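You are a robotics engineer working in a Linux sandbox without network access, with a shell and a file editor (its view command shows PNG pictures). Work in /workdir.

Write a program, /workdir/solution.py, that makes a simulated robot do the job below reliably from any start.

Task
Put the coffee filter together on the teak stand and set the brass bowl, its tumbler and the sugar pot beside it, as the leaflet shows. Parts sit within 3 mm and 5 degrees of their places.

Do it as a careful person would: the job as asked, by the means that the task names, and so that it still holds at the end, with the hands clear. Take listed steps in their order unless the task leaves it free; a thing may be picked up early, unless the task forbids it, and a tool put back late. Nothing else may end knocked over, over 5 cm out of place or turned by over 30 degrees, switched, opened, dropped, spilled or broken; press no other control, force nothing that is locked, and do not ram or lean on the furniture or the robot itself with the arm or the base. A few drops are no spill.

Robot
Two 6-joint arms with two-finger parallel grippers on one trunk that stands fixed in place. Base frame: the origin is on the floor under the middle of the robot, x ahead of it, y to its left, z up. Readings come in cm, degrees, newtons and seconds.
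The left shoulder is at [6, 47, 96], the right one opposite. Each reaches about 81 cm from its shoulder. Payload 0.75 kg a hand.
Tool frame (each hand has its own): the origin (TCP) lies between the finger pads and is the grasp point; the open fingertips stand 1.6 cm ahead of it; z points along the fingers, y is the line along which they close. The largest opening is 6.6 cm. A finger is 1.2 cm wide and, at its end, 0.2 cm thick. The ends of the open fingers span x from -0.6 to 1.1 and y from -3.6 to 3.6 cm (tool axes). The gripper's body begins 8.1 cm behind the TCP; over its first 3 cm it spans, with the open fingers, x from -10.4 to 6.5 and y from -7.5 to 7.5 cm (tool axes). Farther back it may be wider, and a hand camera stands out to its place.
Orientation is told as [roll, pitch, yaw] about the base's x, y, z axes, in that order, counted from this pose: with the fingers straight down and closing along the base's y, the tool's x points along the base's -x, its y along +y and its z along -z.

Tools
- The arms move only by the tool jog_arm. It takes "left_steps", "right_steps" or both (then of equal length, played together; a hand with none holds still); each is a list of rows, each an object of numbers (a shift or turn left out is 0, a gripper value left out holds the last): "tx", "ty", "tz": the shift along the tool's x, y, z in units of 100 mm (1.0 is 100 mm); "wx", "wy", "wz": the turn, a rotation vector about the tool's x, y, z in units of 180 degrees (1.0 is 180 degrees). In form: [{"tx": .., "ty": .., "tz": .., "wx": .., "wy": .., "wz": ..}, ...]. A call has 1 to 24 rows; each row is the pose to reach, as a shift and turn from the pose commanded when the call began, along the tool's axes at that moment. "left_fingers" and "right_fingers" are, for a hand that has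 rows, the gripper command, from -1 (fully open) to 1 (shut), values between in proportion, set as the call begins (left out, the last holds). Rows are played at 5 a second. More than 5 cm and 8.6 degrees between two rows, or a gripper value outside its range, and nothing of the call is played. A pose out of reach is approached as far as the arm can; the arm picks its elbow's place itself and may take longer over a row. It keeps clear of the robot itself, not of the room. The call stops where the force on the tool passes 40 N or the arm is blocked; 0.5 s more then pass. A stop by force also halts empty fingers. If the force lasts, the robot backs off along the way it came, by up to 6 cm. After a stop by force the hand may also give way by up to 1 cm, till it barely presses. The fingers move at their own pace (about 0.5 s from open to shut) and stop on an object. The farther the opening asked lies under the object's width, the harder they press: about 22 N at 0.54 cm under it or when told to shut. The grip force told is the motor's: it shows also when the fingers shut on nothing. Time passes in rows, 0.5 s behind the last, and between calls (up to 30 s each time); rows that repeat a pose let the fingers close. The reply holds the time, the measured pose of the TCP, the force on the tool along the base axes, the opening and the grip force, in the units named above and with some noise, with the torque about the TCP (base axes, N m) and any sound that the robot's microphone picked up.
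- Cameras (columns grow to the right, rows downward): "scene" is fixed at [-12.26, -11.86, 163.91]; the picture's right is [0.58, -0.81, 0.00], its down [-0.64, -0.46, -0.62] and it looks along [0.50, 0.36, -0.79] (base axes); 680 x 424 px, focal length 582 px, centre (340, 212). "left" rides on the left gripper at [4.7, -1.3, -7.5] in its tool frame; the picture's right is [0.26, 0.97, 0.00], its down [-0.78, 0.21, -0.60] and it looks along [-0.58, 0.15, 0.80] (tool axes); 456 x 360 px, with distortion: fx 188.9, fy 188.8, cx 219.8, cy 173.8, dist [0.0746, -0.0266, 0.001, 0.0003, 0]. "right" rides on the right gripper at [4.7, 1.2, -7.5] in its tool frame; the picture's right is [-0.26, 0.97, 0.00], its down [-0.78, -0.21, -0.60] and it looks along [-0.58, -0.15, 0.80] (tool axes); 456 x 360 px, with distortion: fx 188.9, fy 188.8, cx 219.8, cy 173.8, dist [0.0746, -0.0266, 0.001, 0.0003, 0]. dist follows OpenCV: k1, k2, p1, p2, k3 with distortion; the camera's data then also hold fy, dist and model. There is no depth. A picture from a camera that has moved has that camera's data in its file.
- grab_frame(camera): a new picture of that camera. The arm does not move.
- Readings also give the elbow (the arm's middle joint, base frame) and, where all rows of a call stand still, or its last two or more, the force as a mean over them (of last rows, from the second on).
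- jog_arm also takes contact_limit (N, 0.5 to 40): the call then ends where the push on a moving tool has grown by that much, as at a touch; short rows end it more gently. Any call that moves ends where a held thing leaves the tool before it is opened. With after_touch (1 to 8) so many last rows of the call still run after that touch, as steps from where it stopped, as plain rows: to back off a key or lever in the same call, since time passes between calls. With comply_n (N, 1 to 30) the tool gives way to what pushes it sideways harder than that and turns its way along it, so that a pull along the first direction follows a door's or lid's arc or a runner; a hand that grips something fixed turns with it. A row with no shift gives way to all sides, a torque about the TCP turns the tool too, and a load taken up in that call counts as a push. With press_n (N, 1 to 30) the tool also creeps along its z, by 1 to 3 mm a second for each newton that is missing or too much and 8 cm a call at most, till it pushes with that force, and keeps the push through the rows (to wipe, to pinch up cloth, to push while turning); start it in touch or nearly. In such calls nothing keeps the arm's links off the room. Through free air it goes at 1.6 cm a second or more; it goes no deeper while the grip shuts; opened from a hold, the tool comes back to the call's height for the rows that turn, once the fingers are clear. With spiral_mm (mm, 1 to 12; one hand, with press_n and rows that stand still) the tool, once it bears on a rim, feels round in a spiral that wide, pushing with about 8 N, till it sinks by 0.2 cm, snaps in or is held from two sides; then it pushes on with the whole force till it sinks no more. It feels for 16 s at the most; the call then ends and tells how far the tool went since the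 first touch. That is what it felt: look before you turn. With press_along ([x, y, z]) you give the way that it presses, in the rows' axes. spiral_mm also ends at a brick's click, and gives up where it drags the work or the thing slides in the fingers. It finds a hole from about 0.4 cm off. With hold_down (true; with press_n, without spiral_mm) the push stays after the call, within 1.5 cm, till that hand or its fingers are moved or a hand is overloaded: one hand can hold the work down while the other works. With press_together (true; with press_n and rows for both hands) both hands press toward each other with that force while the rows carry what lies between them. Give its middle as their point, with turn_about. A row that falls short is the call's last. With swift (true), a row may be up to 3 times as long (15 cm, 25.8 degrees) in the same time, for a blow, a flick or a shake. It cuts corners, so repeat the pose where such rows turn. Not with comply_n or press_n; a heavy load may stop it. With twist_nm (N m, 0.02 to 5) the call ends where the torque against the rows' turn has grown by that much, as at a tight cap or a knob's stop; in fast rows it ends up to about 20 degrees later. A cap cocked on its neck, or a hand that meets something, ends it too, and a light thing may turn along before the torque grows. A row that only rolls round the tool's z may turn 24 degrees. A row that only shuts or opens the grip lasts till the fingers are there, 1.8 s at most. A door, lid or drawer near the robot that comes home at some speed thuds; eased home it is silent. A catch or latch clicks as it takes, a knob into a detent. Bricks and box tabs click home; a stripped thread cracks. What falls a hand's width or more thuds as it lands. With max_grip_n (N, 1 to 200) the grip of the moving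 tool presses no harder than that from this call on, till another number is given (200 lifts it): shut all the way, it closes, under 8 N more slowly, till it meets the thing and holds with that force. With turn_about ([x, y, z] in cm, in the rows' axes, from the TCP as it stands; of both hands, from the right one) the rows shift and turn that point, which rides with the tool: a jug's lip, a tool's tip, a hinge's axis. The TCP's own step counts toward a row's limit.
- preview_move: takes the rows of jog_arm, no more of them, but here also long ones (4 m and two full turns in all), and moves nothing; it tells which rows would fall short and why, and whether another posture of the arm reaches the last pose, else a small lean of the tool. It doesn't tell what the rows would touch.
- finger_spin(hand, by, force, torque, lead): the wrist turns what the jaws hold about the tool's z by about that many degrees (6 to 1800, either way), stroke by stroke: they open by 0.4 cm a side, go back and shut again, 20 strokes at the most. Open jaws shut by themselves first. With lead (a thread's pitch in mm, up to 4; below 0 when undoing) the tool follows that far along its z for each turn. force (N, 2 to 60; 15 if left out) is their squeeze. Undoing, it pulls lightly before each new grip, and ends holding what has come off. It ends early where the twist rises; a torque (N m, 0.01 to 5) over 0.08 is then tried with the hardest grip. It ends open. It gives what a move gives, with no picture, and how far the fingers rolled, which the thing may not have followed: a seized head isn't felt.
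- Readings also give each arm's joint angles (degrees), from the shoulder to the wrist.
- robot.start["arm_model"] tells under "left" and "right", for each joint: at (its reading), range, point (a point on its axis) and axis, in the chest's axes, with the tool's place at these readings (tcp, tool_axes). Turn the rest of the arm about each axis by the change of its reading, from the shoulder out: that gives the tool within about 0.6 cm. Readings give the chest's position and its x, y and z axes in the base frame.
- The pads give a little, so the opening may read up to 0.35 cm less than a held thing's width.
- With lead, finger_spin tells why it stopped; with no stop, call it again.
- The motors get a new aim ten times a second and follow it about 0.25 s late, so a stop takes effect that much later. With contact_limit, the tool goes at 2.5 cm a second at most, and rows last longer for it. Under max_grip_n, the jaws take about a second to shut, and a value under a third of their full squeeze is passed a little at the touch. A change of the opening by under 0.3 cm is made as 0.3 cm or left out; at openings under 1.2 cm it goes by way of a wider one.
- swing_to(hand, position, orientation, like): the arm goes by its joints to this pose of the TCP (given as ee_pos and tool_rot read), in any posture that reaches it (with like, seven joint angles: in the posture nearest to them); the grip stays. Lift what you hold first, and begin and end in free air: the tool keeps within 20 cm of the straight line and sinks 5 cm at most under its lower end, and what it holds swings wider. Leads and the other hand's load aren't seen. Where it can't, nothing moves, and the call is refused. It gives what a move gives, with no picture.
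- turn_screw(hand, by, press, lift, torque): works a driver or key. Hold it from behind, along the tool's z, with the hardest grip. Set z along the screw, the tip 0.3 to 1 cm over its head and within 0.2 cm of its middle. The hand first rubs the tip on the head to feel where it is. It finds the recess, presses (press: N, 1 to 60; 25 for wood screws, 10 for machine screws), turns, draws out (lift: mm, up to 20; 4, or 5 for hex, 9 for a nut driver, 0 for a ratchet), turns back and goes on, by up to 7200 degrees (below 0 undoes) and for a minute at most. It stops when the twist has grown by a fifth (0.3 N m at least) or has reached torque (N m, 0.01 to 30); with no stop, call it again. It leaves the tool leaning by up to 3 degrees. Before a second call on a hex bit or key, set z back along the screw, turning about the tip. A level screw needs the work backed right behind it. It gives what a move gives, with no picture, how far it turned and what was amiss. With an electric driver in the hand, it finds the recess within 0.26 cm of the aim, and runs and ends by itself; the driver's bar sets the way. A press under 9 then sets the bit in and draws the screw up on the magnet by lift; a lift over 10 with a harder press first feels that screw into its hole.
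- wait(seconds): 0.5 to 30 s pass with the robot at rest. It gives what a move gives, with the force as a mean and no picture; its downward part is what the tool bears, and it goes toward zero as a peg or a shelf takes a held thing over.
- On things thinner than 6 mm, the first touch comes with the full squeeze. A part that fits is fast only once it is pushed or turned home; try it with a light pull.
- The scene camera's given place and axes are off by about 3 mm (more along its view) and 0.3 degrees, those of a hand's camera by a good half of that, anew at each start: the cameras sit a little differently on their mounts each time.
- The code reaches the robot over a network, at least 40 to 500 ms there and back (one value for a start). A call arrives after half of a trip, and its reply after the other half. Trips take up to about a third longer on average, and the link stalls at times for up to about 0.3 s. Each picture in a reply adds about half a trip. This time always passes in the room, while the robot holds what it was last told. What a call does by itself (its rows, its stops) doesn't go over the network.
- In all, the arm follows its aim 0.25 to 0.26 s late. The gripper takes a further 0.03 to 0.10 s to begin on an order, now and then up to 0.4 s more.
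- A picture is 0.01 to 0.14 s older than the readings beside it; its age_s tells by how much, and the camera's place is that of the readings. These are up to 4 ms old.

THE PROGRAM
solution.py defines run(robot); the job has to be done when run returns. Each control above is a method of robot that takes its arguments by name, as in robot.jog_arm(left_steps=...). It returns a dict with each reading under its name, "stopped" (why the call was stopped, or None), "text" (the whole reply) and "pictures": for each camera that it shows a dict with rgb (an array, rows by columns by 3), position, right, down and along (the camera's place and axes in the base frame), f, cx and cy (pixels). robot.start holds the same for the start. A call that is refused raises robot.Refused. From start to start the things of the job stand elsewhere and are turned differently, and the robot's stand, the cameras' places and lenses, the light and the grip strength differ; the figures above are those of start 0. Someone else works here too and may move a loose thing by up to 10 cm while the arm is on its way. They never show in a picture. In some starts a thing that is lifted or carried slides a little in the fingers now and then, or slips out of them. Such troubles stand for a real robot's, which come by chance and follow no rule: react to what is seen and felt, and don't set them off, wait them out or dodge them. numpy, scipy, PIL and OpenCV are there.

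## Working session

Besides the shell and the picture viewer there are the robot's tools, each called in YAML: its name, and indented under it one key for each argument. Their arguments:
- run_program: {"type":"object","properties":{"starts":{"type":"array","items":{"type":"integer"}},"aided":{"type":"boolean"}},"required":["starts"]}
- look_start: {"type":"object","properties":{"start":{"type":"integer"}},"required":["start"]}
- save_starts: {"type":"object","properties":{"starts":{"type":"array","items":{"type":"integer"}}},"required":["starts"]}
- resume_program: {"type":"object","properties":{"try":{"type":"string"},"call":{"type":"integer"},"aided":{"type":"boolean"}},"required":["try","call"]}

Start 0 reads:
clock: 0.0
left_ee_pos: [36.01, 38.55, 102.04]
left_tool_rot: [0.2, 1.1, 0.0]
left_contact_force: [1.0, 0.2, 0.5]
left_wrist_torque: [-0.03, -0.08, -0.03]
left_opening: 6.6
left_grip_force: 0.0
left_joint angles: [15.6, -7.7, 0.0, 106.3, 0.1, 82.4, 15.6]
left_elbow: [7.79, 46.51, 126.5]
right_ee_pos: [28.76, 0.77, 103.64]
right_tool_rot: [-0.9, 0.4, 0.4]
right_contact_force: [-0.3, -0.4, 0.0]
right_wrist_torque: [0.02, -0.01, -0.02]
right_opening: 6.6
right_grip_force: 0.1
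right_joint angles: [64.5, 43.4, 0.0, 27.2, 0.0, 110.3, 64.0]
right_elbow: [16.7, -24.51, 113.68]
chest position: [-0.01, 0.01, 96.02]
chest axes: [[1.0, 0.0, 0.0], [0.0, 1.0, 0.0], [0.0, 0.0, 1.0]]
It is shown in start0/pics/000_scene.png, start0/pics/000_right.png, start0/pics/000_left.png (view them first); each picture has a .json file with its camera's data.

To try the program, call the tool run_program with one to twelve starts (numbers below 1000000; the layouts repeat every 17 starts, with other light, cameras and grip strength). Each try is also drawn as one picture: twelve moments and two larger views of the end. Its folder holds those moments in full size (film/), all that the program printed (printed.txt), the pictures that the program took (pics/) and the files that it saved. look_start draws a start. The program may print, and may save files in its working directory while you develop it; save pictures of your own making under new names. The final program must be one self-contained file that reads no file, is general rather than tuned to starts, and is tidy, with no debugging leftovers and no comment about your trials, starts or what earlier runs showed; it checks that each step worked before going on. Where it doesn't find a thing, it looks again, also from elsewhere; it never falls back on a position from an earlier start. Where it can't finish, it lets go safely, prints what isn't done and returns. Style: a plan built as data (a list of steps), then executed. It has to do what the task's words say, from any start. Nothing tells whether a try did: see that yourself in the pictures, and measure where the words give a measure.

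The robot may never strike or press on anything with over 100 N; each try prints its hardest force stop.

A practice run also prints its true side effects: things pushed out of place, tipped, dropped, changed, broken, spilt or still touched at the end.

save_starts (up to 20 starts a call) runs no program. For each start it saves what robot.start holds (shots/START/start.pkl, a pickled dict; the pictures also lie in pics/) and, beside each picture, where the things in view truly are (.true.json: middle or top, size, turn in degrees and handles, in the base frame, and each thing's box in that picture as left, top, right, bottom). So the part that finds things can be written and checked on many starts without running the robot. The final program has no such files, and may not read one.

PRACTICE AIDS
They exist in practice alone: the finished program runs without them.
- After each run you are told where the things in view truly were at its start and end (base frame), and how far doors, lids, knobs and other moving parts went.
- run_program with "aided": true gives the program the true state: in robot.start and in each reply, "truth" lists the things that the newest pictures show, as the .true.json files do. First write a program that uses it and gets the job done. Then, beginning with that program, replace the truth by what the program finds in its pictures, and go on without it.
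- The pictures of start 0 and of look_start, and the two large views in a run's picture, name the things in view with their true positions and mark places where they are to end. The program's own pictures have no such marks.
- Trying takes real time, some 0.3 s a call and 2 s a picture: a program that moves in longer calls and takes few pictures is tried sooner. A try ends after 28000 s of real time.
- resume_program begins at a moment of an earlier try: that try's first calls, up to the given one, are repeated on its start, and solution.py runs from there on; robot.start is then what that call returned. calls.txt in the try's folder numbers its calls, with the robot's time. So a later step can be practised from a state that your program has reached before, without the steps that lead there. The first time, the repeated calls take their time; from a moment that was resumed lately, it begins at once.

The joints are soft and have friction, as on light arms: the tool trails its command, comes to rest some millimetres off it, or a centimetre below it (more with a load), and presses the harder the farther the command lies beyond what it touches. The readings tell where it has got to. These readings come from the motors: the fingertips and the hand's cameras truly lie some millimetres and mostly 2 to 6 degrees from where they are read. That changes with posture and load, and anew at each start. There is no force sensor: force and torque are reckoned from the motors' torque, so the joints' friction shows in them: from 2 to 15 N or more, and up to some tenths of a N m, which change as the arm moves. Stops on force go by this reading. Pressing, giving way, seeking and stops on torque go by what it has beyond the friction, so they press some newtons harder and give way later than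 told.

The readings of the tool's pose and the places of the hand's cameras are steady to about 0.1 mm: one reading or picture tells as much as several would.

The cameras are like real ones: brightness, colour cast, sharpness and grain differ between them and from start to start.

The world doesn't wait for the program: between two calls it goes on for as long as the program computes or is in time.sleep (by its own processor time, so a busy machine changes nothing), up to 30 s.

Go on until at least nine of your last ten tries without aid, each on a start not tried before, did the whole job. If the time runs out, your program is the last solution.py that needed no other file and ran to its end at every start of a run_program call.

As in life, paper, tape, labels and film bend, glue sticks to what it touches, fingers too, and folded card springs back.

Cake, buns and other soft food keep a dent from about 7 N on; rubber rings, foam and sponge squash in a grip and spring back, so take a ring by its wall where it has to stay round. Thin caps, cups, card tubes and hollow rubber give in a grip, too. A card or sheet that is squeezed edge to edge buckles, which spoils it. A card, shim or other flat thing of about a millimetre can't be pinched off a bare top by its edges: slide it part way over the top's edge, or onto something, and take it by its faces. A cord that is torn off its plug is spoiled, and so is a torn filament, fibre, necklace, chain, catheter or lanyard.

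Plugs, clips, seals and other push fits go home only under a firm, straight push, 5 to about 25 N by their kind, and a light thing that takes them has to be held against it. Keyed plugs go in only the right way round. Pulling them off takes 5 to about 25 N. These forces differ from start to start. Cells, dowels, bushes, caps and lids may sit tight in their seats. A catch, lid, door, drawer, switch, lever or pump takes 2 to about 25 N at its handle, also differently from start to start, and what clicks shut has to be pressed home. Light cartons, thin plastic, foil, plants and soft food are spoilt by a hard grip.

```bash
cd /workdir; ls -laR . | head -50; cat start0/pics/*.json; nproc; free -g; python3 -c "import numpy, scipy, cv2, PIL; print(numpy.__version__, scipy.__version__, cv2.__version__, PIL.__version__)"
```

```text
.:
total 16
drwxr-xr-x  4 agent agent 4096 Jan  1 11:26 .
drwxr-xr-x 22 root  root  4096 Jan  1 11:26 ..
drwxr-xr-x  2 agent agent 4096 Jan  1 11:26 pics
drwxr-xr-x  3 agent agent 4096 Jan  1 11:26 start0

./pics:
total 8
drwxr-xr-x 2 agent agent 4096 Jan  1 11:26 .
drwxr-xr-x 4 agent agent 4096 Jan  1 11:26 ..

./start0:
total 12
drwxr-xr-x 3 agent agent 4096 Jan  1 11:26 .
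drwxr-xr-x 4 agent agent 4096 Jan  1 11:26 ..
drwxr-xr-x 2 agent agent 4096 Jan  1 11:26 pics

./start0/pics:
total 1024
drwxr-xr-x 2 agent agent   4096 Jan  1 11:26 .
drwxr-xr-x 3 agent agent   4096 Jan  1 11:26 ..
-rw-r--r-- 1 agent agent    273 Jan  1  1970 000_left.json
-rw-r--r-- 1 agent agent 252570 Jan  1  1970 000_left.png
-rw-r--r-- 1 agent agent    272 Jan  1  1970 000_right.json
-rw-r--r-- 1 agent agent 273206 Jan  1  1970 000_right.png
-rw-r--r-- 1 agent agent    196 Jan  1  1970 000_scene.json
-rw-r--r-- 1 agent agent 499460 Jan  1  1970 000_scene.png
{"position": [31.43, 37.35, 109.67], "right": [-0.2565, 0.9665, 0.0089], "down": [0.7869, 0.2035, 0.5825], "along": [0.5612, 0.1564, -0.8127], "f": 188.9, "cx": 219.8, "cy": 173.8, "fy": 188.8, "dist": [0.0746, -0.0266, 0.001, 0.0003, 0], "model": "radial", "age_s": 0.106}{"position": [24.04, 2.07, 111.18], "right": [0.2486, 0.9685, -0.017], "down": [0.782, -0.1904, 0.5936], "along": [0.5717, -0.1609, -0.8046], "f": 188.9, "cx": 219.8, "cy": 173.8, "fy": 188.8, "dist": [0.0746, -0.0266, 0.001, 0.0003, 0], "model": "radial", "age_s": 0.086}{"position": [-12.26, -11.86, 163.91], "right": [0.5818, -0.8134, 0.0], "down": [-0.639, -0.457, -0.6187], "along": [0.5032, 0.3599, -0.7856], "f": 582.5, "cx": 340.0, "cy": 212.0, "age_s": 0.097}2
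               total        used        free      shared  buff/cache   available
Mem:               3           0           3           0           0           3
Swap:              0           0           0
2.3.5 1.16.1 4.12.0 12.3.0
```

View /workdir/start0/pics/000_scene.png

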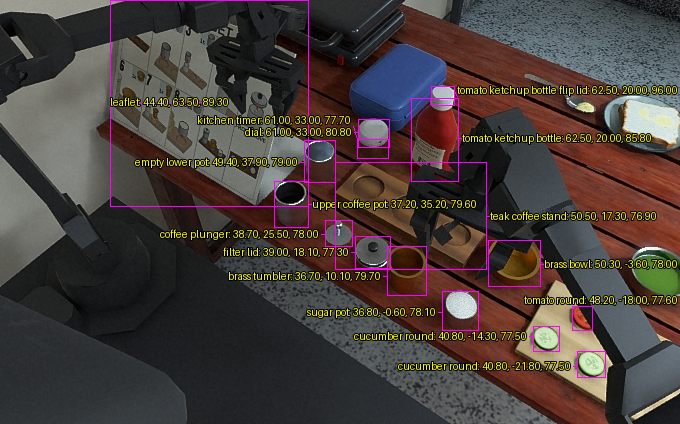

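View /workdir/start0/pics/000_right.png

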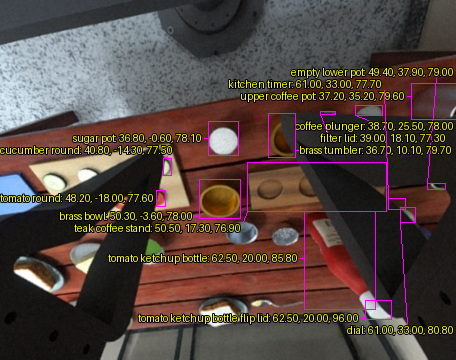

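View /workdir/start0/pics/000_left.png

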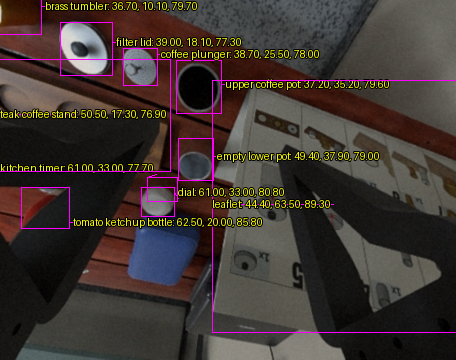

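save_starts:
  starts: [0,1,2,3,4,5,6,7,8,9,10,11,12,13,14,15,16]

```text
shots/0: start.pkl, pics/000_scene.true.json, pics/000_right.true.json, pics/000_left.true.json
shots/1: start.pkl, pics/000_scene.true.json, pics/000_right.true.json, pics/000_left.true.json
shots/2: start.pkl, pics/000_scene.true.json, pics/000_right.true.json, pics/000_left.true.json
shots/3: start.pkl, pics/000_scene.true.json, pics/000_right.true.json, pics/000_left.true.json
shots/4: start.pkl, pics/000_scene.true.json, pics/000_right.true.json, pics/000_left.true.json
shots/5: start.pkl, pics/000_scene.true.json, pics/000_right.true.json, pics/000_left.true.json
shots/6: start.pkl, pics/000_scene.true.json, pics/000_right.true.json, pics/000_left.true.json
shots/7: start.pkl, pics/000_scene.true.json, pics/000_right.true.json, pics/000_left.true.json
shots/8: start.pkl, pics/000_scene.true.json, pics/000_right.true.json, pics/000_left.true.json
shots/9: start.pkl, pics/000_scene.true.json, pics/000_right.true.json, pics/000_left.true.json
shots/10: start.pkl, pics/000_scene.true.json, pics/000_right.true.json, pics/000_left.true.json
shots/11: start.pkl, pics/000_scene.true.json, pics/000_right.true.json, pics/000_left.true.json
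shots/12: start.pkl, pics/000_scene.true.json, pics/000_right.true.json, pics/000_left.true.json
shots/13: start.pkl, pics/000_scene.true.json, pics/000_right.true.json, pics/000_left.true.json
shots/14: start.pkl, pics/000_scene.true.json, pics/000_right.true.json, pics/000_left.true.json
shots/15: start.pkl, pics/000_scene.true.json, pics/000_right.true.json, pics/000_left.true.json
shots/16: start.pkl, pics/000_scene.true.json, pics/000_right.true.json, pics/000_left.true.json
```

look_start:
  start: 1

```text
clock: 0.0
left_ee_pos: [35.83, 26.57, 106.29]
left_tool_rot: [0.7, 0.9, -0.1]
left_contact_force: [-0.7, 0.5, 0.0]
left_wrist_torque: [0.02, 0.0, 0.0]
left_opening: 6.6
left_grip_force: 0.1
left_joint angles: [34.4, 1.1, 0.0, 88.2, 0.0, 91.9, 34.3]
left_elbow: [11.38, 43.29, 125.88]
right_ee_pos: [35.08, -0.43, 96.79]
right_tool_rot: [-1.2, 0.8, 0.4]
right_contact_force: [0.3, 1.6, 1.9]
right_wrist_torque: [0.01, 0.05, 0.0]
right_opening: 6.6
right_grip_force: 0.0
right_joint angles: [58.0, 45.9, 0.0, 36.1, 0.1, 99.4, 57.5]
right_elbow: [19.6, -25.2, 112.6]
chest position: [-0.0, 0.0, 96.02]
chest axes: [[1.0, 0.0, 0.0], [0.0, 1.0, 0.0], [0.0, 0.0, 1.0]]
pictures: runs/002_start1/pics/000_scene.png, runs/002_start1/pics/000_right.png, runs/002_start1/pics/000_left.png
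```

```bash
cd /workdir; ls shots/0 shots/0/pics; cat shots/0/pics/000_scene.true.json; echo; python3 -c "
import pickle
s=pickle.load(open('shots/0/start.pkl','rb'))
for k,v in s.items():
    if k=='pictures':
        for c,p in v.items(): print(c,{a:(b if a!='rgb' else b.shape) for a,b in p.items()})
    else: print(k,repr(v))
"
```

```text
shots/0:
pics
start.pkl

shots/0/pics:
000_left.json
000_left.png
000_left.true.json
000_right.json
000_right.png
000_right.true.json
000_scene.json
000_scene.png
000_scene.true.json
{"time_s": 0.0, "things": [{"name": "empty lower pot", "centre": [49.4, 37.9, 79.0], "size": [5.8, 5.8, 6.0], "yaw": -92.0, "tilt": 0, "foot_top_z": [76.0, 82.0], "box": [304, 140, 335, 182]}, {"name": "upper coffee pot", "centre": [37.2, 35.2, 79.6], "size": [5.8, 5.8, 7.2], "yaw": -159.0, "tilt": 0, "foot_top_z": [76.0, 83.2], "box": [274, 181, 308, 227]}, {"name": "coffee plunger", "centre": [38.7, 25.5, 78.0], "size": [4.9, 4.9, 4.0], "yaw": -96.0, "tilt": 0, "foot_top_z": [76.0, 79.9], "box": [325, 220, 352, 246]}, {"name": "filter lid", "centre": [39.0, 18.1, 77.3], "size": [6.4, 6.3, 2.7], "yaw": -90.0, "tilt": 0, "foot_top_z": [76.0, 78.7], "box": [355, 236, 390, 268]}, {"name": "brass bowl", "centre": [50.3, -3.6, 78.0], "size": [8.8, 8.8, 4.0], "yaw": -90.0, "tilt": 0, "foot_top_z": [76.0, 80.0], "box": [488, 240, 540, 286]}, {"name": "brass tumbler", "centre": [36.7, 10.1, 79.7], "size": [6.4, 6.4, 7.4], "yaw": -91.0, "tilt": 0, "foot_top_z": [76.0, 83.4], "box": [387, 246, 426, 295]}, {"name": "sugar pot", "centre": [36.8, -0.6, 78.1], "size": [5.2, 5.2, 4.2], "yaw": 114.0, "tilt": 0, "foot_top_z": [76.0, 80.2], "box": [442, 291, 478, 330]}, {"name": "leaflet", "centre": [44.4, 63.5, 89.3], "size": [42.0, 19.3, 26.5], "yaw": -90.0, "tilt":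 0, "foot_top_z": [76.0, 102.5], "box": [110, 0, 308, 206]}, {"name": "cucumber round", "centre": [40.8, -14.3, 77.5], "size": [4.1, 4.1, 0.7], "yaw": 52.0, "tilt": 0, "foot_top_z": [77.2, 77.9], "box": [533, 326, 559, 351]}, {"name": "tomato ketchup bottle flip lid", "centre": [62.5, 20.0, 96.0], "handles": [[64.7, 19.7, 95.7]], "moves": "turns", "axis": [-0.14, -0.99, 0.0], "pivot": [60.5, 20.3, 95.7], "now": -0.0, "shut_open": [0.0, 150.0], "box": [431, 86, 454, 105]}, {"name": "dial", "centre": [61.0, 33.0, 80.8], "moves": "turns", "axis": [0.0, 0.0, -1.0], "pivot": [61.0, 33.0, 79.9], "now": 0.0, "shut_open": [0.0, 355.0], "box": [358, 119, 389, 147]}, {"name": "kitchen timer", "centre": [61.0, 33.0, 77.7], "size": [6.2, 6.2, 3.4], "yaw": 90.0, "tilt": 0, "foot_top_z": [76.0, 79.4], "box": [357, 139, 388, 158]}, {"name": "teak coffee stand", "centre": [50.5, 17.3, 76.9], "size": [28.0, 10.0, 1.8], "yaw": -90.0, "tilt": 0, "foot_top_z": [76.0, 77.8], "box": [335, 162, 486, 269]}, {"name": "cucumber round", "centre": [40.8, -21.8, 77.5], "size": [4.1, 4.1, 0.7], "yaw": 115.0, "tilt": 0, "foot_top_z": [77.2, 77.9], "box": [577, 351, 605, 377]}, {"name": "tomato ketchup bottle", "centre": [62.5, 20.0, 85.8], "size": [8.2, 5.2, 19.5], "yaw": 82.0, "tilt": 0, "foot_top_z": [76.0, 95.5], "box": [411, 98, 458, 181]}, {"name": "tomato round", "centre": [48.2, -18.0, 77.6], "size": [4.3, 4.5, 0.8], "yaw": 134.0, "tilt": 0, "foot_top_z": [77.2, 78.0], "box": [572, 306, 592, 330]}]}
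stopped None
text 'clock: 0.0\nleft_ee_pos: [36.01, 38.55, 102.04]\nleft_tool_rot: [0.2, 1.1, 0.0]\nleft_contact_force: [1.0, 0.2, 0.5]\nleft_wrist_torque: [-0.03, -0.08, -0.03]\nleft_opening: 6.6\nleft_grip_force: 0.0\nleft_joint angles: [15.6, -7.7, 0.0, 106.3, 0.1, 82.4, 15.6]\nleft_elbow: [7.79, 46.51, 126.5]\nright_ee_pos: [28.76, 0.77, 103.64]\nright_tool_rot: [-0.9, 0.4, 0.4]\nright_contact_force: [-0.3, -0.4, 0.0]\nright_wrist_torque: [0.02, -0.01, -0.02]\nright_opening: 6.6\nright_grip_force: 0.1\nright_joint angles: [64.5, 43.4, 0.0, 27.2, 0.0, 110.3, 64.0]\nright_elbow: [16.7, -24.51, 113.68]\nchest position: [-0.01, 0.01, 96.02]\nchest axes: [[1.0, 0.0, 0.0], [0.0, 1.0, 0.0], [0.0, 0.0, 1.0]]'
clock 0.0
left_ee_pos [36.01, 38.55, 102.04]
left_tool_rot [0.2, 1.1, 0.0]
left_contact_force [1.0, 0.2, 0.5]
left_wrist_torque [-0.03, -0.08, -0.03]
left_opening 6.6
left_grip_force 0.0
left_joint angles [15.6, -7.7, 0.0, 106.3, 0.1, 82.4, 15.6]
left_elbow [7.79, 46.51, 126.5]
right_ee_pos [28.76, 0.77, 103.64]
right_tool_rot [-0.9, 0.4, 0.4]
right_contact_force [-0.3, -0.4, 0.0]
right_wrist_torque [0.02, -0.01, -0.02]
right_opening 6.6
right_grip_force 0.1
right_joint angles [64.5, 43.4, 0.0, 27.2, 0.0, 110.3, 64.0]
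right_elbow [16.7, -24.51, 113.68]
chest position [-0.01, 0.01, 96.02]
chest axes [[1.0, 0.0, 0.0], [0.0, 1.0, 0.0], [0.0, 0.0, 1.0]]
scene {'position': array([-12.26, -11.86, 163.91]), 'right': array([ 0.5818, -0.8134,  0.    ]), 'down': array([-0.639 , -0.457 , -0.6187]), 'along': array([ 0.5032,  0.3599, -0.7856]), 'f': 582.5, 'cx': 340.0, 'cy': 212.0, 'age_s': 0.097, 'rgb': (424, 680, 3)}
right {'position': array([ 24.04,   2.07, 111.18]), 'right': array([ 0.2486,  0.9685, -0.017 ]), 'down': array([ 0.782 , -0.1904,  0.5936]), 'along': array([ 0.5717, -0.1609, -0.8046]), 'f': 188.9, 'cx': 219.8, 'cy': 173.8, 'fy': 188.8, 'dist': array([ 0.0746, -0.0266,  0.001 ,  0.0003,  0.    ]), 'model': 'radial', 'age_s': 0.086, 'rgb': (360, 456, 3)}
left {'position': array([ 31.43,  37.35, 109.67]), 'right': array([-0.2565,  0.9665,  0.0089]), 'down': array([0.7869, 0.2035, 0.5825]), 'along': array([ 0.5612,  0.1564, -0.8127]), 'f': 188.9, 'cx': 219.8, 'cy': 173.8, 'fy': 188.8, 'dist': array([ 0.0746, -0.0266,  0.001 ,  0.0003,  0.    ]), 'model': 'radial', 'age_s': 0.106, 'rgb': (360, 456, 3)}
arm_model {'left': {'at': [15.64, -7.66, 0.0, 106.34, 0.11, 82.44, 15.62], 'range': [[-175.0, 175.0], [-104.0, 70.0], [0.0, 0.0], [2.0, 178.0], [-175.0, 175.0], [-105.0, 126.0], [-175.0, 175.0]], 'point': [[6.0, 47.0, -4.8], [6.0, 47.0, 0.0], [6.0, 47.0, 0.0], [7.83, 46.49, 30.53], [26.87, 41.16, 27.51], [36.39, 38.49, 26.0], [36.19, 38.53, 15.52]], 'axis': [[0.0, 0.0, -1.0], [0.2696, 0.963, 0.0], [0.0, 0.0, 0.0], [0.2696, 0.963, 0.0], [-0.9519, 0.2665, 0.151], [0.2693, 0.9631, -0.0019], [0.0195, -0.0035, 0.9998]], 'slides': [False, False, False, False, False, False, False], 'tcp': [36.01, 38.56, 6.03], 'tool_axes': [[-0.9998, -0.0007, 0.0187], [-0.0007, 1.0, 0.0035], [-0.0187, 0.0035, -0.9998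]]}, 'right': {'at': [64.5, 43.44, 0.0, 27.23, 0.02, 110.34, 64.03], 'range': [[-175.0, 175.0], [-104.0, 70.0], [0.0, 0.0], [2.0, 178.0], [-175.0, 175.0], [-105.0, 126.0], [-175.0, 175.0]], 'point': [[6.0, -47.0, -4.81], [6.0, -47.0, 0.0], [6.0, -47.0, 0.0], [16.74, -24.48, 17.69], [24.87, -7.45, 24.31], [28.93, 1.07, 27.62], [28.85, 0.91, 17.15]], 'axis': [[0.0, 0.0, 1.0], [-0.9026, 0.4305, 0.0], [0.0, 0.0, 0.0], [-0.9026, 0.4305, 0.0], [0.4062, 0.8517, 0.3311], [-0.9026, 0.4304, 0.0004], [-0.0079, -0.0156, -0.9998]], 'slides': [False, False, False, False, False, False, False], 'tcp': [28.78, 0.76, 7.65], 'tool_axes': [[-0.9999, -0.0075, 0.0072], [-0.0076, 0.9999, -0.0156], [-0.0071, -0.0156, -0.9999]]}}
```

View /workdir/runs/002_start1/pics/000_scene.png

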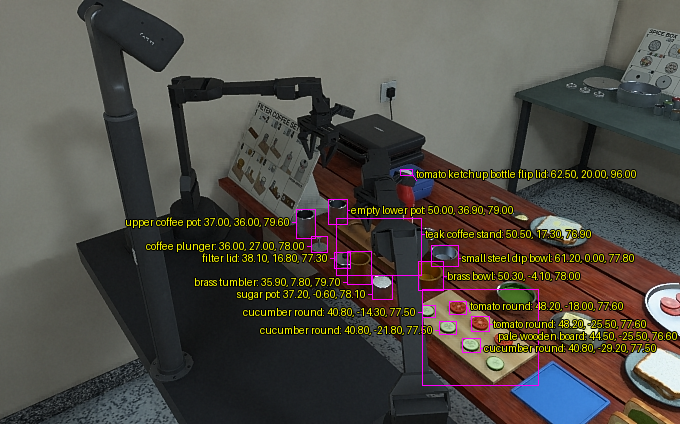

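```bash
cd /workdir; cat > /tmp/a.py <<'E'
import pickle, json, numpy as np, glob
from PIL import Image
names=['empty lower pot','upper coffee pot','coffee plunger','filter lid','brass bowl','brass tumbler','sugar pot','teak coffee stand','leaflet']
for i in range(17):
    s=pickle.load(open(f'shots/{i}/start.pkl','rb'))
    T={}
    for c in ['scene','left','right']:
        for t in json.load(open(f'shots/{i}/pics/000_{c}.true.json'))['things']:
            T[t['name']]=t
    p=s['pictures']['scene']
    print(i,'cam',p['position'],p['f'],p['rgb'].shape, s['left_ee_pos'], s['right_ee_pos'], s['chest position'], s['pictures']['left']['f'])
    for n in names:
        if n in T: print('    ',n,T[n]['centre'],T[n]['size'],T[n]['yaw'])
    print('    other',[ (n,T[n]['centre']) for n in T if n not in names and 'round' not in n])
ims=[pickle.load(open(f'shots/{i}/start.pkl','rb'))['pictures']['scene']['rgb'] for i in range(17)]
for k in range(3):
    W=Image.new('RGB',(680*2,424*3))
    for j,im in enumerate(ims[k*6:k*6+6]): W.paste(Image.fromarray(im),(680*(j%2),424*(j//2)))
    W.save(f'/tmp/m{k}.png')
E
python3 /tmp/a.py
```

```text
0 cam [-12.26 -11.86 163.91] 582.5 (424, 680, 3) [36.01, 38.55, 102.04] [28.76, 0.77, 103.64] [-0.01, 0.01, 96.02] 188.9
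     empty lower pot [49.4, 37.9, 79.0] [5.8, 5.8, 6.0] -92.0
     upper coffee pot [37.2, 35.2, 79.6] [5.8, 5.8, 7.2] -159.0
     coffee plunger [38.7, 25.5, 78.0] [4.9, 4.9, 4.0] -96.0
     filter lid [39.0, 18.1, 77.3] [6.4, 6.3, 2.7] -90.0
     brass bowl [50.3, -3.6, 78.0] [8.8, 8.8, 4.0] -90.0
     brass tumbler [36.7, 10.1, 79.7] [6.4, 6.4, 7.4] -91.0
     sugar pot [36.8, -0.6, 78.1] [5.2, 5.2, 4.2] 114.0
     teak coffee stand [50.5, 17.3, 76.9] [28.0, 10.0, 1.8] -90.0
     leaflet [44.4, 63.5, 89.3] [42.0, 19.3, 26.5] -90.0
    other [('tomato ketchup bottle flip lid', [62.5, 20.0, 96.0]), ('dial', [61.0, 33.0, 80.8]), ('kitchen timer', [61.0, 33.0, 77.7]), ('tomato ketchup bottle', [62.5, 20.0, 85.8])]
1 cam [-45.08 -93.35 176.31] 582.5 (424, 680, 3) [35.83, 26.57, 106.29] [35.08, -0.43, 96.79] [-0.0, 0.0, 96.02] 188.9
     empty lower pot [50.0, 36.9, 79.0] [5.8, 5.8, 6.0] -80.0
     upper coffee pot [37.0, 36.0, 79.6] [5.8, 5.8, 7.2] 112.0
     coffee plunger [36.0, 27.0, 78.0] [4.9, 4.9, 4.0] -99.0
     filter lid [38.1, 16.8, 77.3] [6.4, 6.3, 2.7] -103.0
     brass bowl [50.3, -4.1, 78.0] [8.8, 8.8, 4.0] 93.0
     brass tumbler [35.9, 7.8, 79.7] [6.4, 6.4, 7.4] -91.0
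     sugar pot [37.2, -0.6, 78.1] [5.2, 5.2, 4.2] 15.0
     teak coffee stand [50.5, 17.3, 76.9] [28.0, 10.0, 1.8] -90.0
    other [('tomato ketchup bottle flip lid', [62.5, 20.0, 96.0]), ('small steel dip bowl', [61.2, 0.0, 77.8]), ('pale wooden board', [44.5, -25.5, 76.6])]
2 cam [-15.37 -26.84 149.7 ] 582.5 (424, 680, 3) [34.53, 34.98, 99.87] [34.87, -4.57, 101.17] [0.0, 0.01, 95.99] 188.9
     empty lower pot [47.0, 36.3, 79.0] [5.8, 5.8, 6.0] -94.0
     upper coffee pot [39.0, 35.8, 79.6] [5.8, 5.8, 7.2] -90.0
     coffee plunger [37.7, 27.5, 78.0] [4.9, 4.9, 4.0] -72.0
     filter lid [32.6, 17.5, 77.3] [6.4, 6.3, 2.7] -122.0
     brass bowl [48.9, -4.1, 78.0] [8.8, 8.8, 4.0] -80.0
     brass tumbler [36.9, 6.8, 79.7] [6.4, 6.4, 7.4] -6.0
     sugar pot [37.1, -1.8, 78.1] [5.2, 5.2, 4.2] -24.0
     teak coffee stand [50.5, 17.3, 76.9] [28.0, 10.0, 1.8] -90.0
     leaflet [44.4, 63.5, 89.3] [42.0, 19.3, 26.5] -90.0
    other [('tomato ketchup bottle flip lid', [62.5, 20.0, 96.0]), ('dial', [61.0, 33.0, 80.8]), ('pale wooden board', [44.5, -25.5, 76.6])]
3 cam [-33.12 -26.63 121.87] 582.5 (424, 680, 3) [34.44, 36.98, 105.94] [34.79, -4.82, 99.03] [-0.0, -0.02, 95.99] 188.9
     empty lower pot [50.2, 36.7, 79.0] [5.8, 5.8, 6.0] -81.0
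     upper coffee pot [39.0, 35.8, 79.6] [5.8, 5.8, 7.2] -90.0
     coffee plunger [36.8, 25.9, 78.0] [4.9, 4.9, 4.0] -170.0
     filter lid [39.0, 18.1, 77.3] [6.4, 6.3, 2.7] -90.0
     brass bowl [50.0, -2.7, 78.0] [8.8, 8.8, 4.0] -90.0
     brass tumbler [37.0, 9.7, 79.7] [6.4, 6.4, 7.4] -80.0
     sugar pot [39.4, 0.4, 78.1] [5.2, 5.2, 4.2] 96.0
     teak coffee stand [50.5, 17.3, 76.9] [28.0, 10.0, 1.8] -90.0
    other [('pale wooden board', [44.5, -25.5, 76.6]), ('tomato ketchup bottle flip lid', [62.5, 20.0, 96.0]), ('small steel dip bowl', [61.2, 0.0, 77.8])]
4 cam [-20.3  -45.26 144.68] 582.5 (424, 680, 3) [31.85, 15.55, 106.59] [26.64, -11.21, 106.66] [-0.01, -0.01, 96.0] 188.9
     empty lower pot [45.0, 21.9, 79.0] [5.8, 5.8, 6.0] -83.0
     upper coffee pot [30.2, 22.6, 79.6] [5.8, 5.8, 7.2] -13.0
     coffee plunger [29.7, 12.5, 78.0] [4.9, 4.9, 4.0] 10.0
     filter lid [33.2, 1.2, 77.3] [6.4, 6.3, 2.7] -85.0
     brass bowl [45.0, -17.7, 78.0] [8.8, 8.8, 4.0] -90.0
     brass tumbler [33.6, -8.1, 79.7] [6.4, 6.4, 7.4] -96.0
     sugar pot [32.6, -18.4, 78.1] [5.2, 5.2, 4.2] -46.0
     teak coffee stand [45.5, 2.3, 76.9] [28.0, 10.0, 1.8] -90.0
     leaflet [39.6, 48.7, 89.3] [42.0, 19.3, 26.5] -89.0
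    other [('tomato ketchup bottle flip lid', [57.5, 5.0, 96.0]), ('tomato ketchup bottle', [57.5, 5.0, 85.8]), ('dial', [56.0, 18.0, 80.8]), ('kitchen timer', [56.0, 18.0, 77.7])]
5 cam [-16.15 -43.7  112.46] 582.5 (424, 680, 3) [36.9, 32.54, 102.22] [35.07, -0.1, 96.74] [0.0, 0.0, 96.0] 188.9
     empty lower pot [48.9, 36.2, 79.0] [5.8, 5.8, 6.0] -89.0
     upper coffee pot [38.3, 35.9, 79.6] [5.8, 5.8, 7.2] 3.0
     coffee plunger [36.5, 26.5, 78.0] [4.9, 4.9, 4.0] 169.0
     filter lid [36.4, 18.7, 77.3] [6.4, 6.3, 2.7] -93.0
     brass bowl [50.0, -2.7, 78.0] [8.8, 8.8, 4.0] -90.0
     brass tumbler [36.7, 7.1, 79.7] [6.4, 6.4, 7.4] -77.0
     sugar pot [37.4, -2.6, 78.1] [5.2, 5.2, 4.2] -17.0
     teak coffee stand [50.5, 17.3, 76.9] [28.0, 10.0, 1.8] -90.0
    other [('tomato ketchup bottle flip lid', [62.5, 20.0, 96.0]), ('dial', [61.0, 33.0, 80.8]), ('small steel dip bowl', [61.2, 0.0, 77.8]), ('pale wooden board', [44.5, -25.5, 76.6]), ('tomato ketchup bottle', [62.5, 20.0, 85.8])]
6 cam [-34.23 -57.31 178.6 ] 582.5 (424, 680, 3) [33.35, 11.72, 100.51] [36.59, -20.14, 101.91] [-0.02, -0.02, 95.98] 188.9
     empty lower pot [44.5, 20.8, 79.0] [5.8, 5.8, 6.0] -90.0
     upper coffee pot [34.1, 20.3, 79.6] [5.8, 5.8, 7.2] -86.0
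     coffee plunger [32.4, 11.0, 78.0] [4.9, 4.9, 4.0] -99.0
     filter lid [31.8, 1.2, 77.3] [6.4, 6.3, 2.7] -98.0
     brass bowl [45.2, -18.3, 78.0] [8.8, 8.8, 4.0] -90.0
     brass tumbler [31.7, -8.8, 79.7] [6.4, 6.4, 7.4] -87.0
     sugar pot [31.2, -20.6, 78.1] [5.2, 5.2, 4.2] -76.0
     teak coffee stand [45.5, 2.3, 76.9] [28.0, 10.0, 1.8] -90.0
    other [('tomato ketchup bottle flip lid', [57.5, 5.0, 96.0]), ('tomato ketchup bottle', [57.5, 5.0, 85.8]), ('dial', [56.0, 18.0, 80.8]), ('small steel dip bowl', [56.2, -15.0, 77.8])]
7 cam [-18.77 -28.11 161.19] 582.5 (424, 680, 3) [31.12, 16.9, 105.74] [32.82, -12.95, 101.22] [0.0, -0.01, 96.02] 188.9
     empty lower pot [43.3, 22.5, 79.0] [5.8, 5.8, 6.0] -170.0
     upper coffee pot [34.0, 20.8, 79.6] [5.8, 5.8, 7.2] -90.0
     coffee plunger [33.0, 13.3, 78.0] [4.9, 4.9, 4.0] -4.0
     filter lid [33.6, 3.7, 77.3] [6.4, 6.3, 2.7] -83.0
     brass bowl [45.7, -18.2, 78.0] [8.8, 8.8, 4.0] -93.0
     brass tumbler [34.5, -7.3, 79.7] [6.4, 6.4, 7.4] -82.0
     sugar pot [32.7, -15.9, 78.1] [5.2, 5.2, 4.2] 88.0
     teak coffee stand [45.5, 2.3, 76.9] [28.0, 10.0, 1.8] -90.0
    other [('tomato ketchup bottle flip lid', [57.5, 5.0, 96.0]), ('small steel dip bowl', [56.2, -15.0, 77.8]), ('tomato ketchup bottle', [57.5, 5.0, 85.8]), ('dial', [56.0, 18.0, 80.8]), ('tiny steel salt bowl', [59.8, -4.5, 77.4])]
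8 cam [-31.98 -41.84 108.58] 582.5 (424, 680, 3) [33.78, 24.69, 107.22] [34.3, -7.86, 100.33] [0.02, 0.01, 96.01] 188.9
     empty lower pot [47.1, 31.8, 79.0] [5.8, 5.8, 6.0] -94.0
     upper coffee pot [34.0, 30.8, 79.6] [5.8, 5.8, 7.2] -90.0
     coffee plunger [30.5, 22.8, 78.0] [4.9, 4.9, 4.0] -33.0
     filter lid [33.4, 11.4, 77.3] [6.4, 6.3, 2.7] -71.0
     brass bowl [45.0, -7.7, 78.0] [8.8, 8.8, 4.0] -90.0
     brass tumbler [33.8, 0.8, 79.7] [6.4, 6.4, 7.4] -84.0
     sugar pot [34.7, -7.8, 78.1] [5.2, 5.2, 4.2] -156.0
     teak coffee stand [45.5, 12.3, 76.9] [28.0, 10.0, 1.8] -90.0
    other [('tomato ketchup bottle flip lid', [57.5, 15.0, 96.0]), ('small steel dip bowl', [56.2, -5.0, 77.8]), ('pale wooden board', [39.5, -30.5, 76.6]), ('tomato ketchup bottle', [57.5, 15.0, 85.8])]
9 cam [-23.96 -48.19 111.92] 582.5 (424, 680, 3) [32.83, 26.0, 109.94] [34.47, -6.8, 99.12] [0.01, -0.0, 96.0] 188.9
     empty lower pot [44.5, 30.8, 79.0] [5.8, 5.8, 6.0] -90.0
     upper coffee pot [30.5, 31.7, 79.6] [5.8, 5.8, 7.2] 30.0
     coffee plunger [33.1, 21.7, 78.0] [4.9, 4.9, 4.0] -99.0
     filter lid [31.9, 11.7, 77.3] [6.4, 6.3, 2.7] -95.0
     brass bowl [45.4, -9.3, 78.0] [8.8, 8.8, 4.0] 90.0
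     brass tumbler [32.6, 1.3, 79.7] [6.4, 6.4, 7.4] -83.0
     sugar pot [32.2, -11.5, 78.1] [5.2, 5.2, 4.2] -175.0
     teak coffee stand [45.5, 12.3, 76.9] [28.0, 10.0, 1.8] -90.0
    other [('tomato ketchup bottle flip lid', [57.5, 15.0, 96.0]), ('small steel dip bowl', [56.2, -5.0, 77.8]), ('pale wooden board', [39.5, -30.5, 76.6])]
10 cam [-19.45 -39.15 122.25] 582.5 (424, 680, 3) [40.47, 36.73, 107.59] [35.09, -0.69, 96.75] [-0.01, 0.01, 96.0] 188.9
     empty lower pot [50.9, 37.4, 79.0] [5.8, 5.8, 6.0] -115.0
     upper coffee pot [36.7, 35.3, 79.6] [5.8, 5.8, 7.2] 149.0
     coffee plunger [36.3, 25.8, 78.0] [4.9, 4.9, 4.0] -97.0
     filter lid [36.6, 17.7, 77.3] [6.4, 6.3, 2.7] 92.0
     brass bowl [50.0, -2.7, 78.0] [8.8, 8.8, 4.0] -90.0
     brass tumbler [36.3, 9.7, 79.7] [6.4, 6.4, 7.4] -89.0
     sugar pot [35.2, -1.0, 78.1] [5.2, 5.2, 4.2] 73.0
     teak coffee stand [50.5, 17.3, 76.9] [28.0, 10.0, 1.8] -90.0
    other [('small steel dip bowl', [61.2, 0.0, 77.8]), ('pale wooden board', [44.5, -25.5, 76.6]), ('dial', [61.0, 33.0, 80.8])]
11 cam [-40.28 -59.14 222.31] 582.5 (424, 680, 3) [33.32, 11.82, 101.26] [38.61, -15.49, 96.97] [-0.01, 0.01, 96.01] 188.9
     empty lower pot [54.1, 21.4, 79.0] [5.8, 5.8, 6.0] -89.0
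     upper coffee pot [44.0, 20.8, 79.6] [5.8, 5.8, 7.2] -90.0
     coffee plunger [42.0, 10.6, 78.0] [4.9, 4.9, 4.0] -98.0
     filter lid [44.2, 2.6, 77.3] [6.4, 6.3, 2.7] -94.0
     brass bowl [55.0, -17.7, 78.0] [8.8, 8.8, 4.0] -90.0
     brass tumbler [44.3, -5.9, 79.7] [6.4, 6.4, 7.4] -84.0
     sugar pot [45.0, -16.3, 78.1] [5.2, 5.2, 4.2] -171.0
     teak coffee stand [55.5, 2.3, 76.9] [28.0, 10.0, 1.8] -90.0
    other [('small steel dip bowl', [66.2, -15.0, 77.8]), ('pale wooden board', [49.5, -40.5, 76.6]), ('tomato ketchup bottle flip lid', [67.5, 5.0, 96.0])]
12 cam [-30.65 -28.12 125.4 ] 582.5 (424, 680, 3) [40.46, 32.08, 102.51] [28.77, -0.55, 103.42] [-0.0, -0.0, 95.99] 188.9
     empty lower pot [49.4, 36.5, 79.0] [5.8, 5.8, 6.0] -102.0
     upper coffee pot [36.9, 34.0, 79.6] [5.8, 5.8, 7.2] -4.0
     coffee plunger [36.6, 25.7, 78.0] [4.9, 4.9, 4.0] -156.0
     filter lid [37.4, 17.8, 77.3] [6.4, 6.3, 2.7] -89.0
     brass bowl [50.0, -2.7, 78.0] [8.8, 8.8, 4.0] -90.0
     brass tumbler [38.3, 8.6, 79.7] [6.4, 6.4, 7.4] -73.0
     sugar pot [35.8, -5.3, 78.1] [5.2, 5.2, 4.2] 43.0
     teak coffee stand [50.5, 17.3, 76.9] [28.0, 10.0, 1.8] -90.0
     leaflet [44.4, 63.5, 89.3] [42.0, 19.3, 26.5] -90.0
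    other [('tomato ketchup bottle flip lid', [62.5, 20.0, 96.0]), ('dial', [61.0, 33.0, 80.8]), ('tomato ketchup bottle', [62.5, 20.0, 85.8]), ('kitchen timer', [61.0, 33.0, 77.7])]
13 cam [-34.54 -26.98 115.13] 582.5 (424, 680, 3) [35.03, 33.54, 109.7] [35.0, -2.07, 96.83] [-0.01, -0.0, 95.99] 188.9
     empty lower pot [48.8, 37.1, 79.0] [5.8, 5.8, 6.0] -83.0
     upper coffee pot [39.4, 35.3, 79.6] [5.8, 5.8, 7.2] -87.0
     coffee plunger [37.3, 27.2, 78.0] [4.9, 4.9, 4.0] -53.0
     filter lid [36.9, 16.4, 77.3] [6.4, 6.3, 2.7] -81.0
     brass bowl [50.0, -2.7, 78.0] [8.8, 8.8, 4.0] -90.0
     brass tumbler [38.6, 5.6, 79.7] [6.4, 6.4, 7.4] -112.0
     sugar pot [37.5, -5.7, 78.1] [5.2, 5.2, 4.2] -150.0
     teak coffee stand [50.5, 17.3, 76.9] [28.0, 10.0, 1.8] -90.0
    other [('pale wooden board', [44.5, -25.5, 76.6]), ('small steel dip bowl', [61.2, 0.0, 77.8]), ('tomato ketchup bottle flip lid', [62.5, 20.0, 96.0])]
14 cam [-29.82 -51.96 115.24] 582.5 (424, 680, 3) [38.99, 14.62, 96.92] [31.87, -15.23, 104.09] [0.01, -0.0, 96.0] 188.9
     empty lower pot [44.8, 21.1, 79.0] [5.8, 5.8, 6.0] -97.0
     upper coffee pot [34.5, 21.0, 79.6] [5.8, 5.8, 7.2] -93.0
     coffee plunger [32.5, 13.8, 78.0] [4.9, 4.9, 4.0] -93.0
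     filter lid [34.3, 4.4, 77.3] [6.4, 6.3, 2.7] 103.0
     brass bowl [44.7, -18.2, 78.0] [8.8, 8.8, 4.0] 89.0
     brass tumbler [31.2, -5.5, 79.7] [6.4, 6.4, 7.4] -25.0
     sugar pot [32.3, -15.5, 78.1] [5.2, 5.2, 4.2] 165.0
     teak coffee stand [45.5, 2.3, 76.9] [28.0, 10.0, 1.8] -90.0
    other [('tomato ketchup bottle flip lid', [57.5, 5.0, 96.0]), ('dial', [56.0, 18.0, 80.8]), ('tomato ketchup bottle', [57.5, 5.0, 85.8]), ('kitchen timer', [56.0, 18.0, 77.7]), ('tiny steel salt bowl', [59.8, -4.5, 77.4])]
15 cam [-21.62 -40.21 150.4 ] 582.5 (424, 680, 3) [32.61, 13.71, 100.68] [33.55, -10.9, 100.58] [0.02, -0.02, 96.0] 188.9
     empty lower pot [44.7, 22.5, 79.0] [5.8, 5.8, 6.0] -87.0
     upper coffee pot [31.2, 21.9, 79.6] [5.8, 5.8, 7.2] -138.0
     coffee plunger [29.6, 12.6, 78.0] [4.9, 4.9, 4.0] 160.0
     filter lid [32.7, 1.7, 77.3] [6.4, 6.3, 2.7] -99.0
     brass bowl [43.6, -18.1, 78.0] [8.8, 8.8, 4.0] -88.0
     brass tumbler [32.5, -7.8, 79.7] [6.4, 6.4, 7.4] -109.0
     sugar pot [32.7, -17.0, 78.1] [5.2, 5.2, 4.2] -89.0
     teak coffee stand [45.5, 2.3, 76.9] [28.0, 10.0, 1.8] -90.0
    other [('tomato ketchup bottle flip lid', [57.5, 5.0, 96.0]), ('tomato ketchup bottle', [57.5, 5.0, 85.8]), ('dial', [56.0, 18.0, 80.8]), ('small steel dip bowl', [56.2, -15.0, 77.8]), ('kitchen timer', [56.0, 18.0, 77.7])]
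16 cam [-19.41 -47.23 127.23] 582.5 (424, 680, 3) [31.93, 15.22, 101.13] [33.33, -11.71, 104.25] [-0.01, -0.01, 96.02] 188.9
     empty lower pot [53.7, 22.5, 79.0] [5.8, 5.8, 6.0] -85.0
     upper coffee pot [44.0, 20.8, 79.6] [5.8, 5.8, 7.2] -90.0
     coffee plunger [45.4, 12.7, 78.0] [4.9, 4.9, 4.0] -86.0
     filter lid [40.2, 3.2, 77.3] [6.4, 6.3, 2.7] -172.0
     brass bowl [55.9, -17.8, 78.0] [8.8, 8.8, 4.0] -89.0
     brass tumbler [42.1, -10.1, 79.7] [6.4, 6.4, 7.4] -103.0
     sugar pot [42.2, -18.9, 78.1] [5.2, 5.2, 4.2] 73.0
     teak coffee stand [55.5, 2.3, 76.9] [28.0, 10.0, 1.8] -90.0
     leaflet [49.4, 48.5, 89.3] [42.0, 19.3, 26.5] -90.0
    other [('tomato ketchup bottle flip lid', [67.5, 5.0, 96.0]), ('dial', [66.0, 18.0, 80.8]), ('tomato ketchup bottle', [67.5, 5.0, 85.8]), ('kitchen timer', [66.0, 18.0, 77.7])]
```

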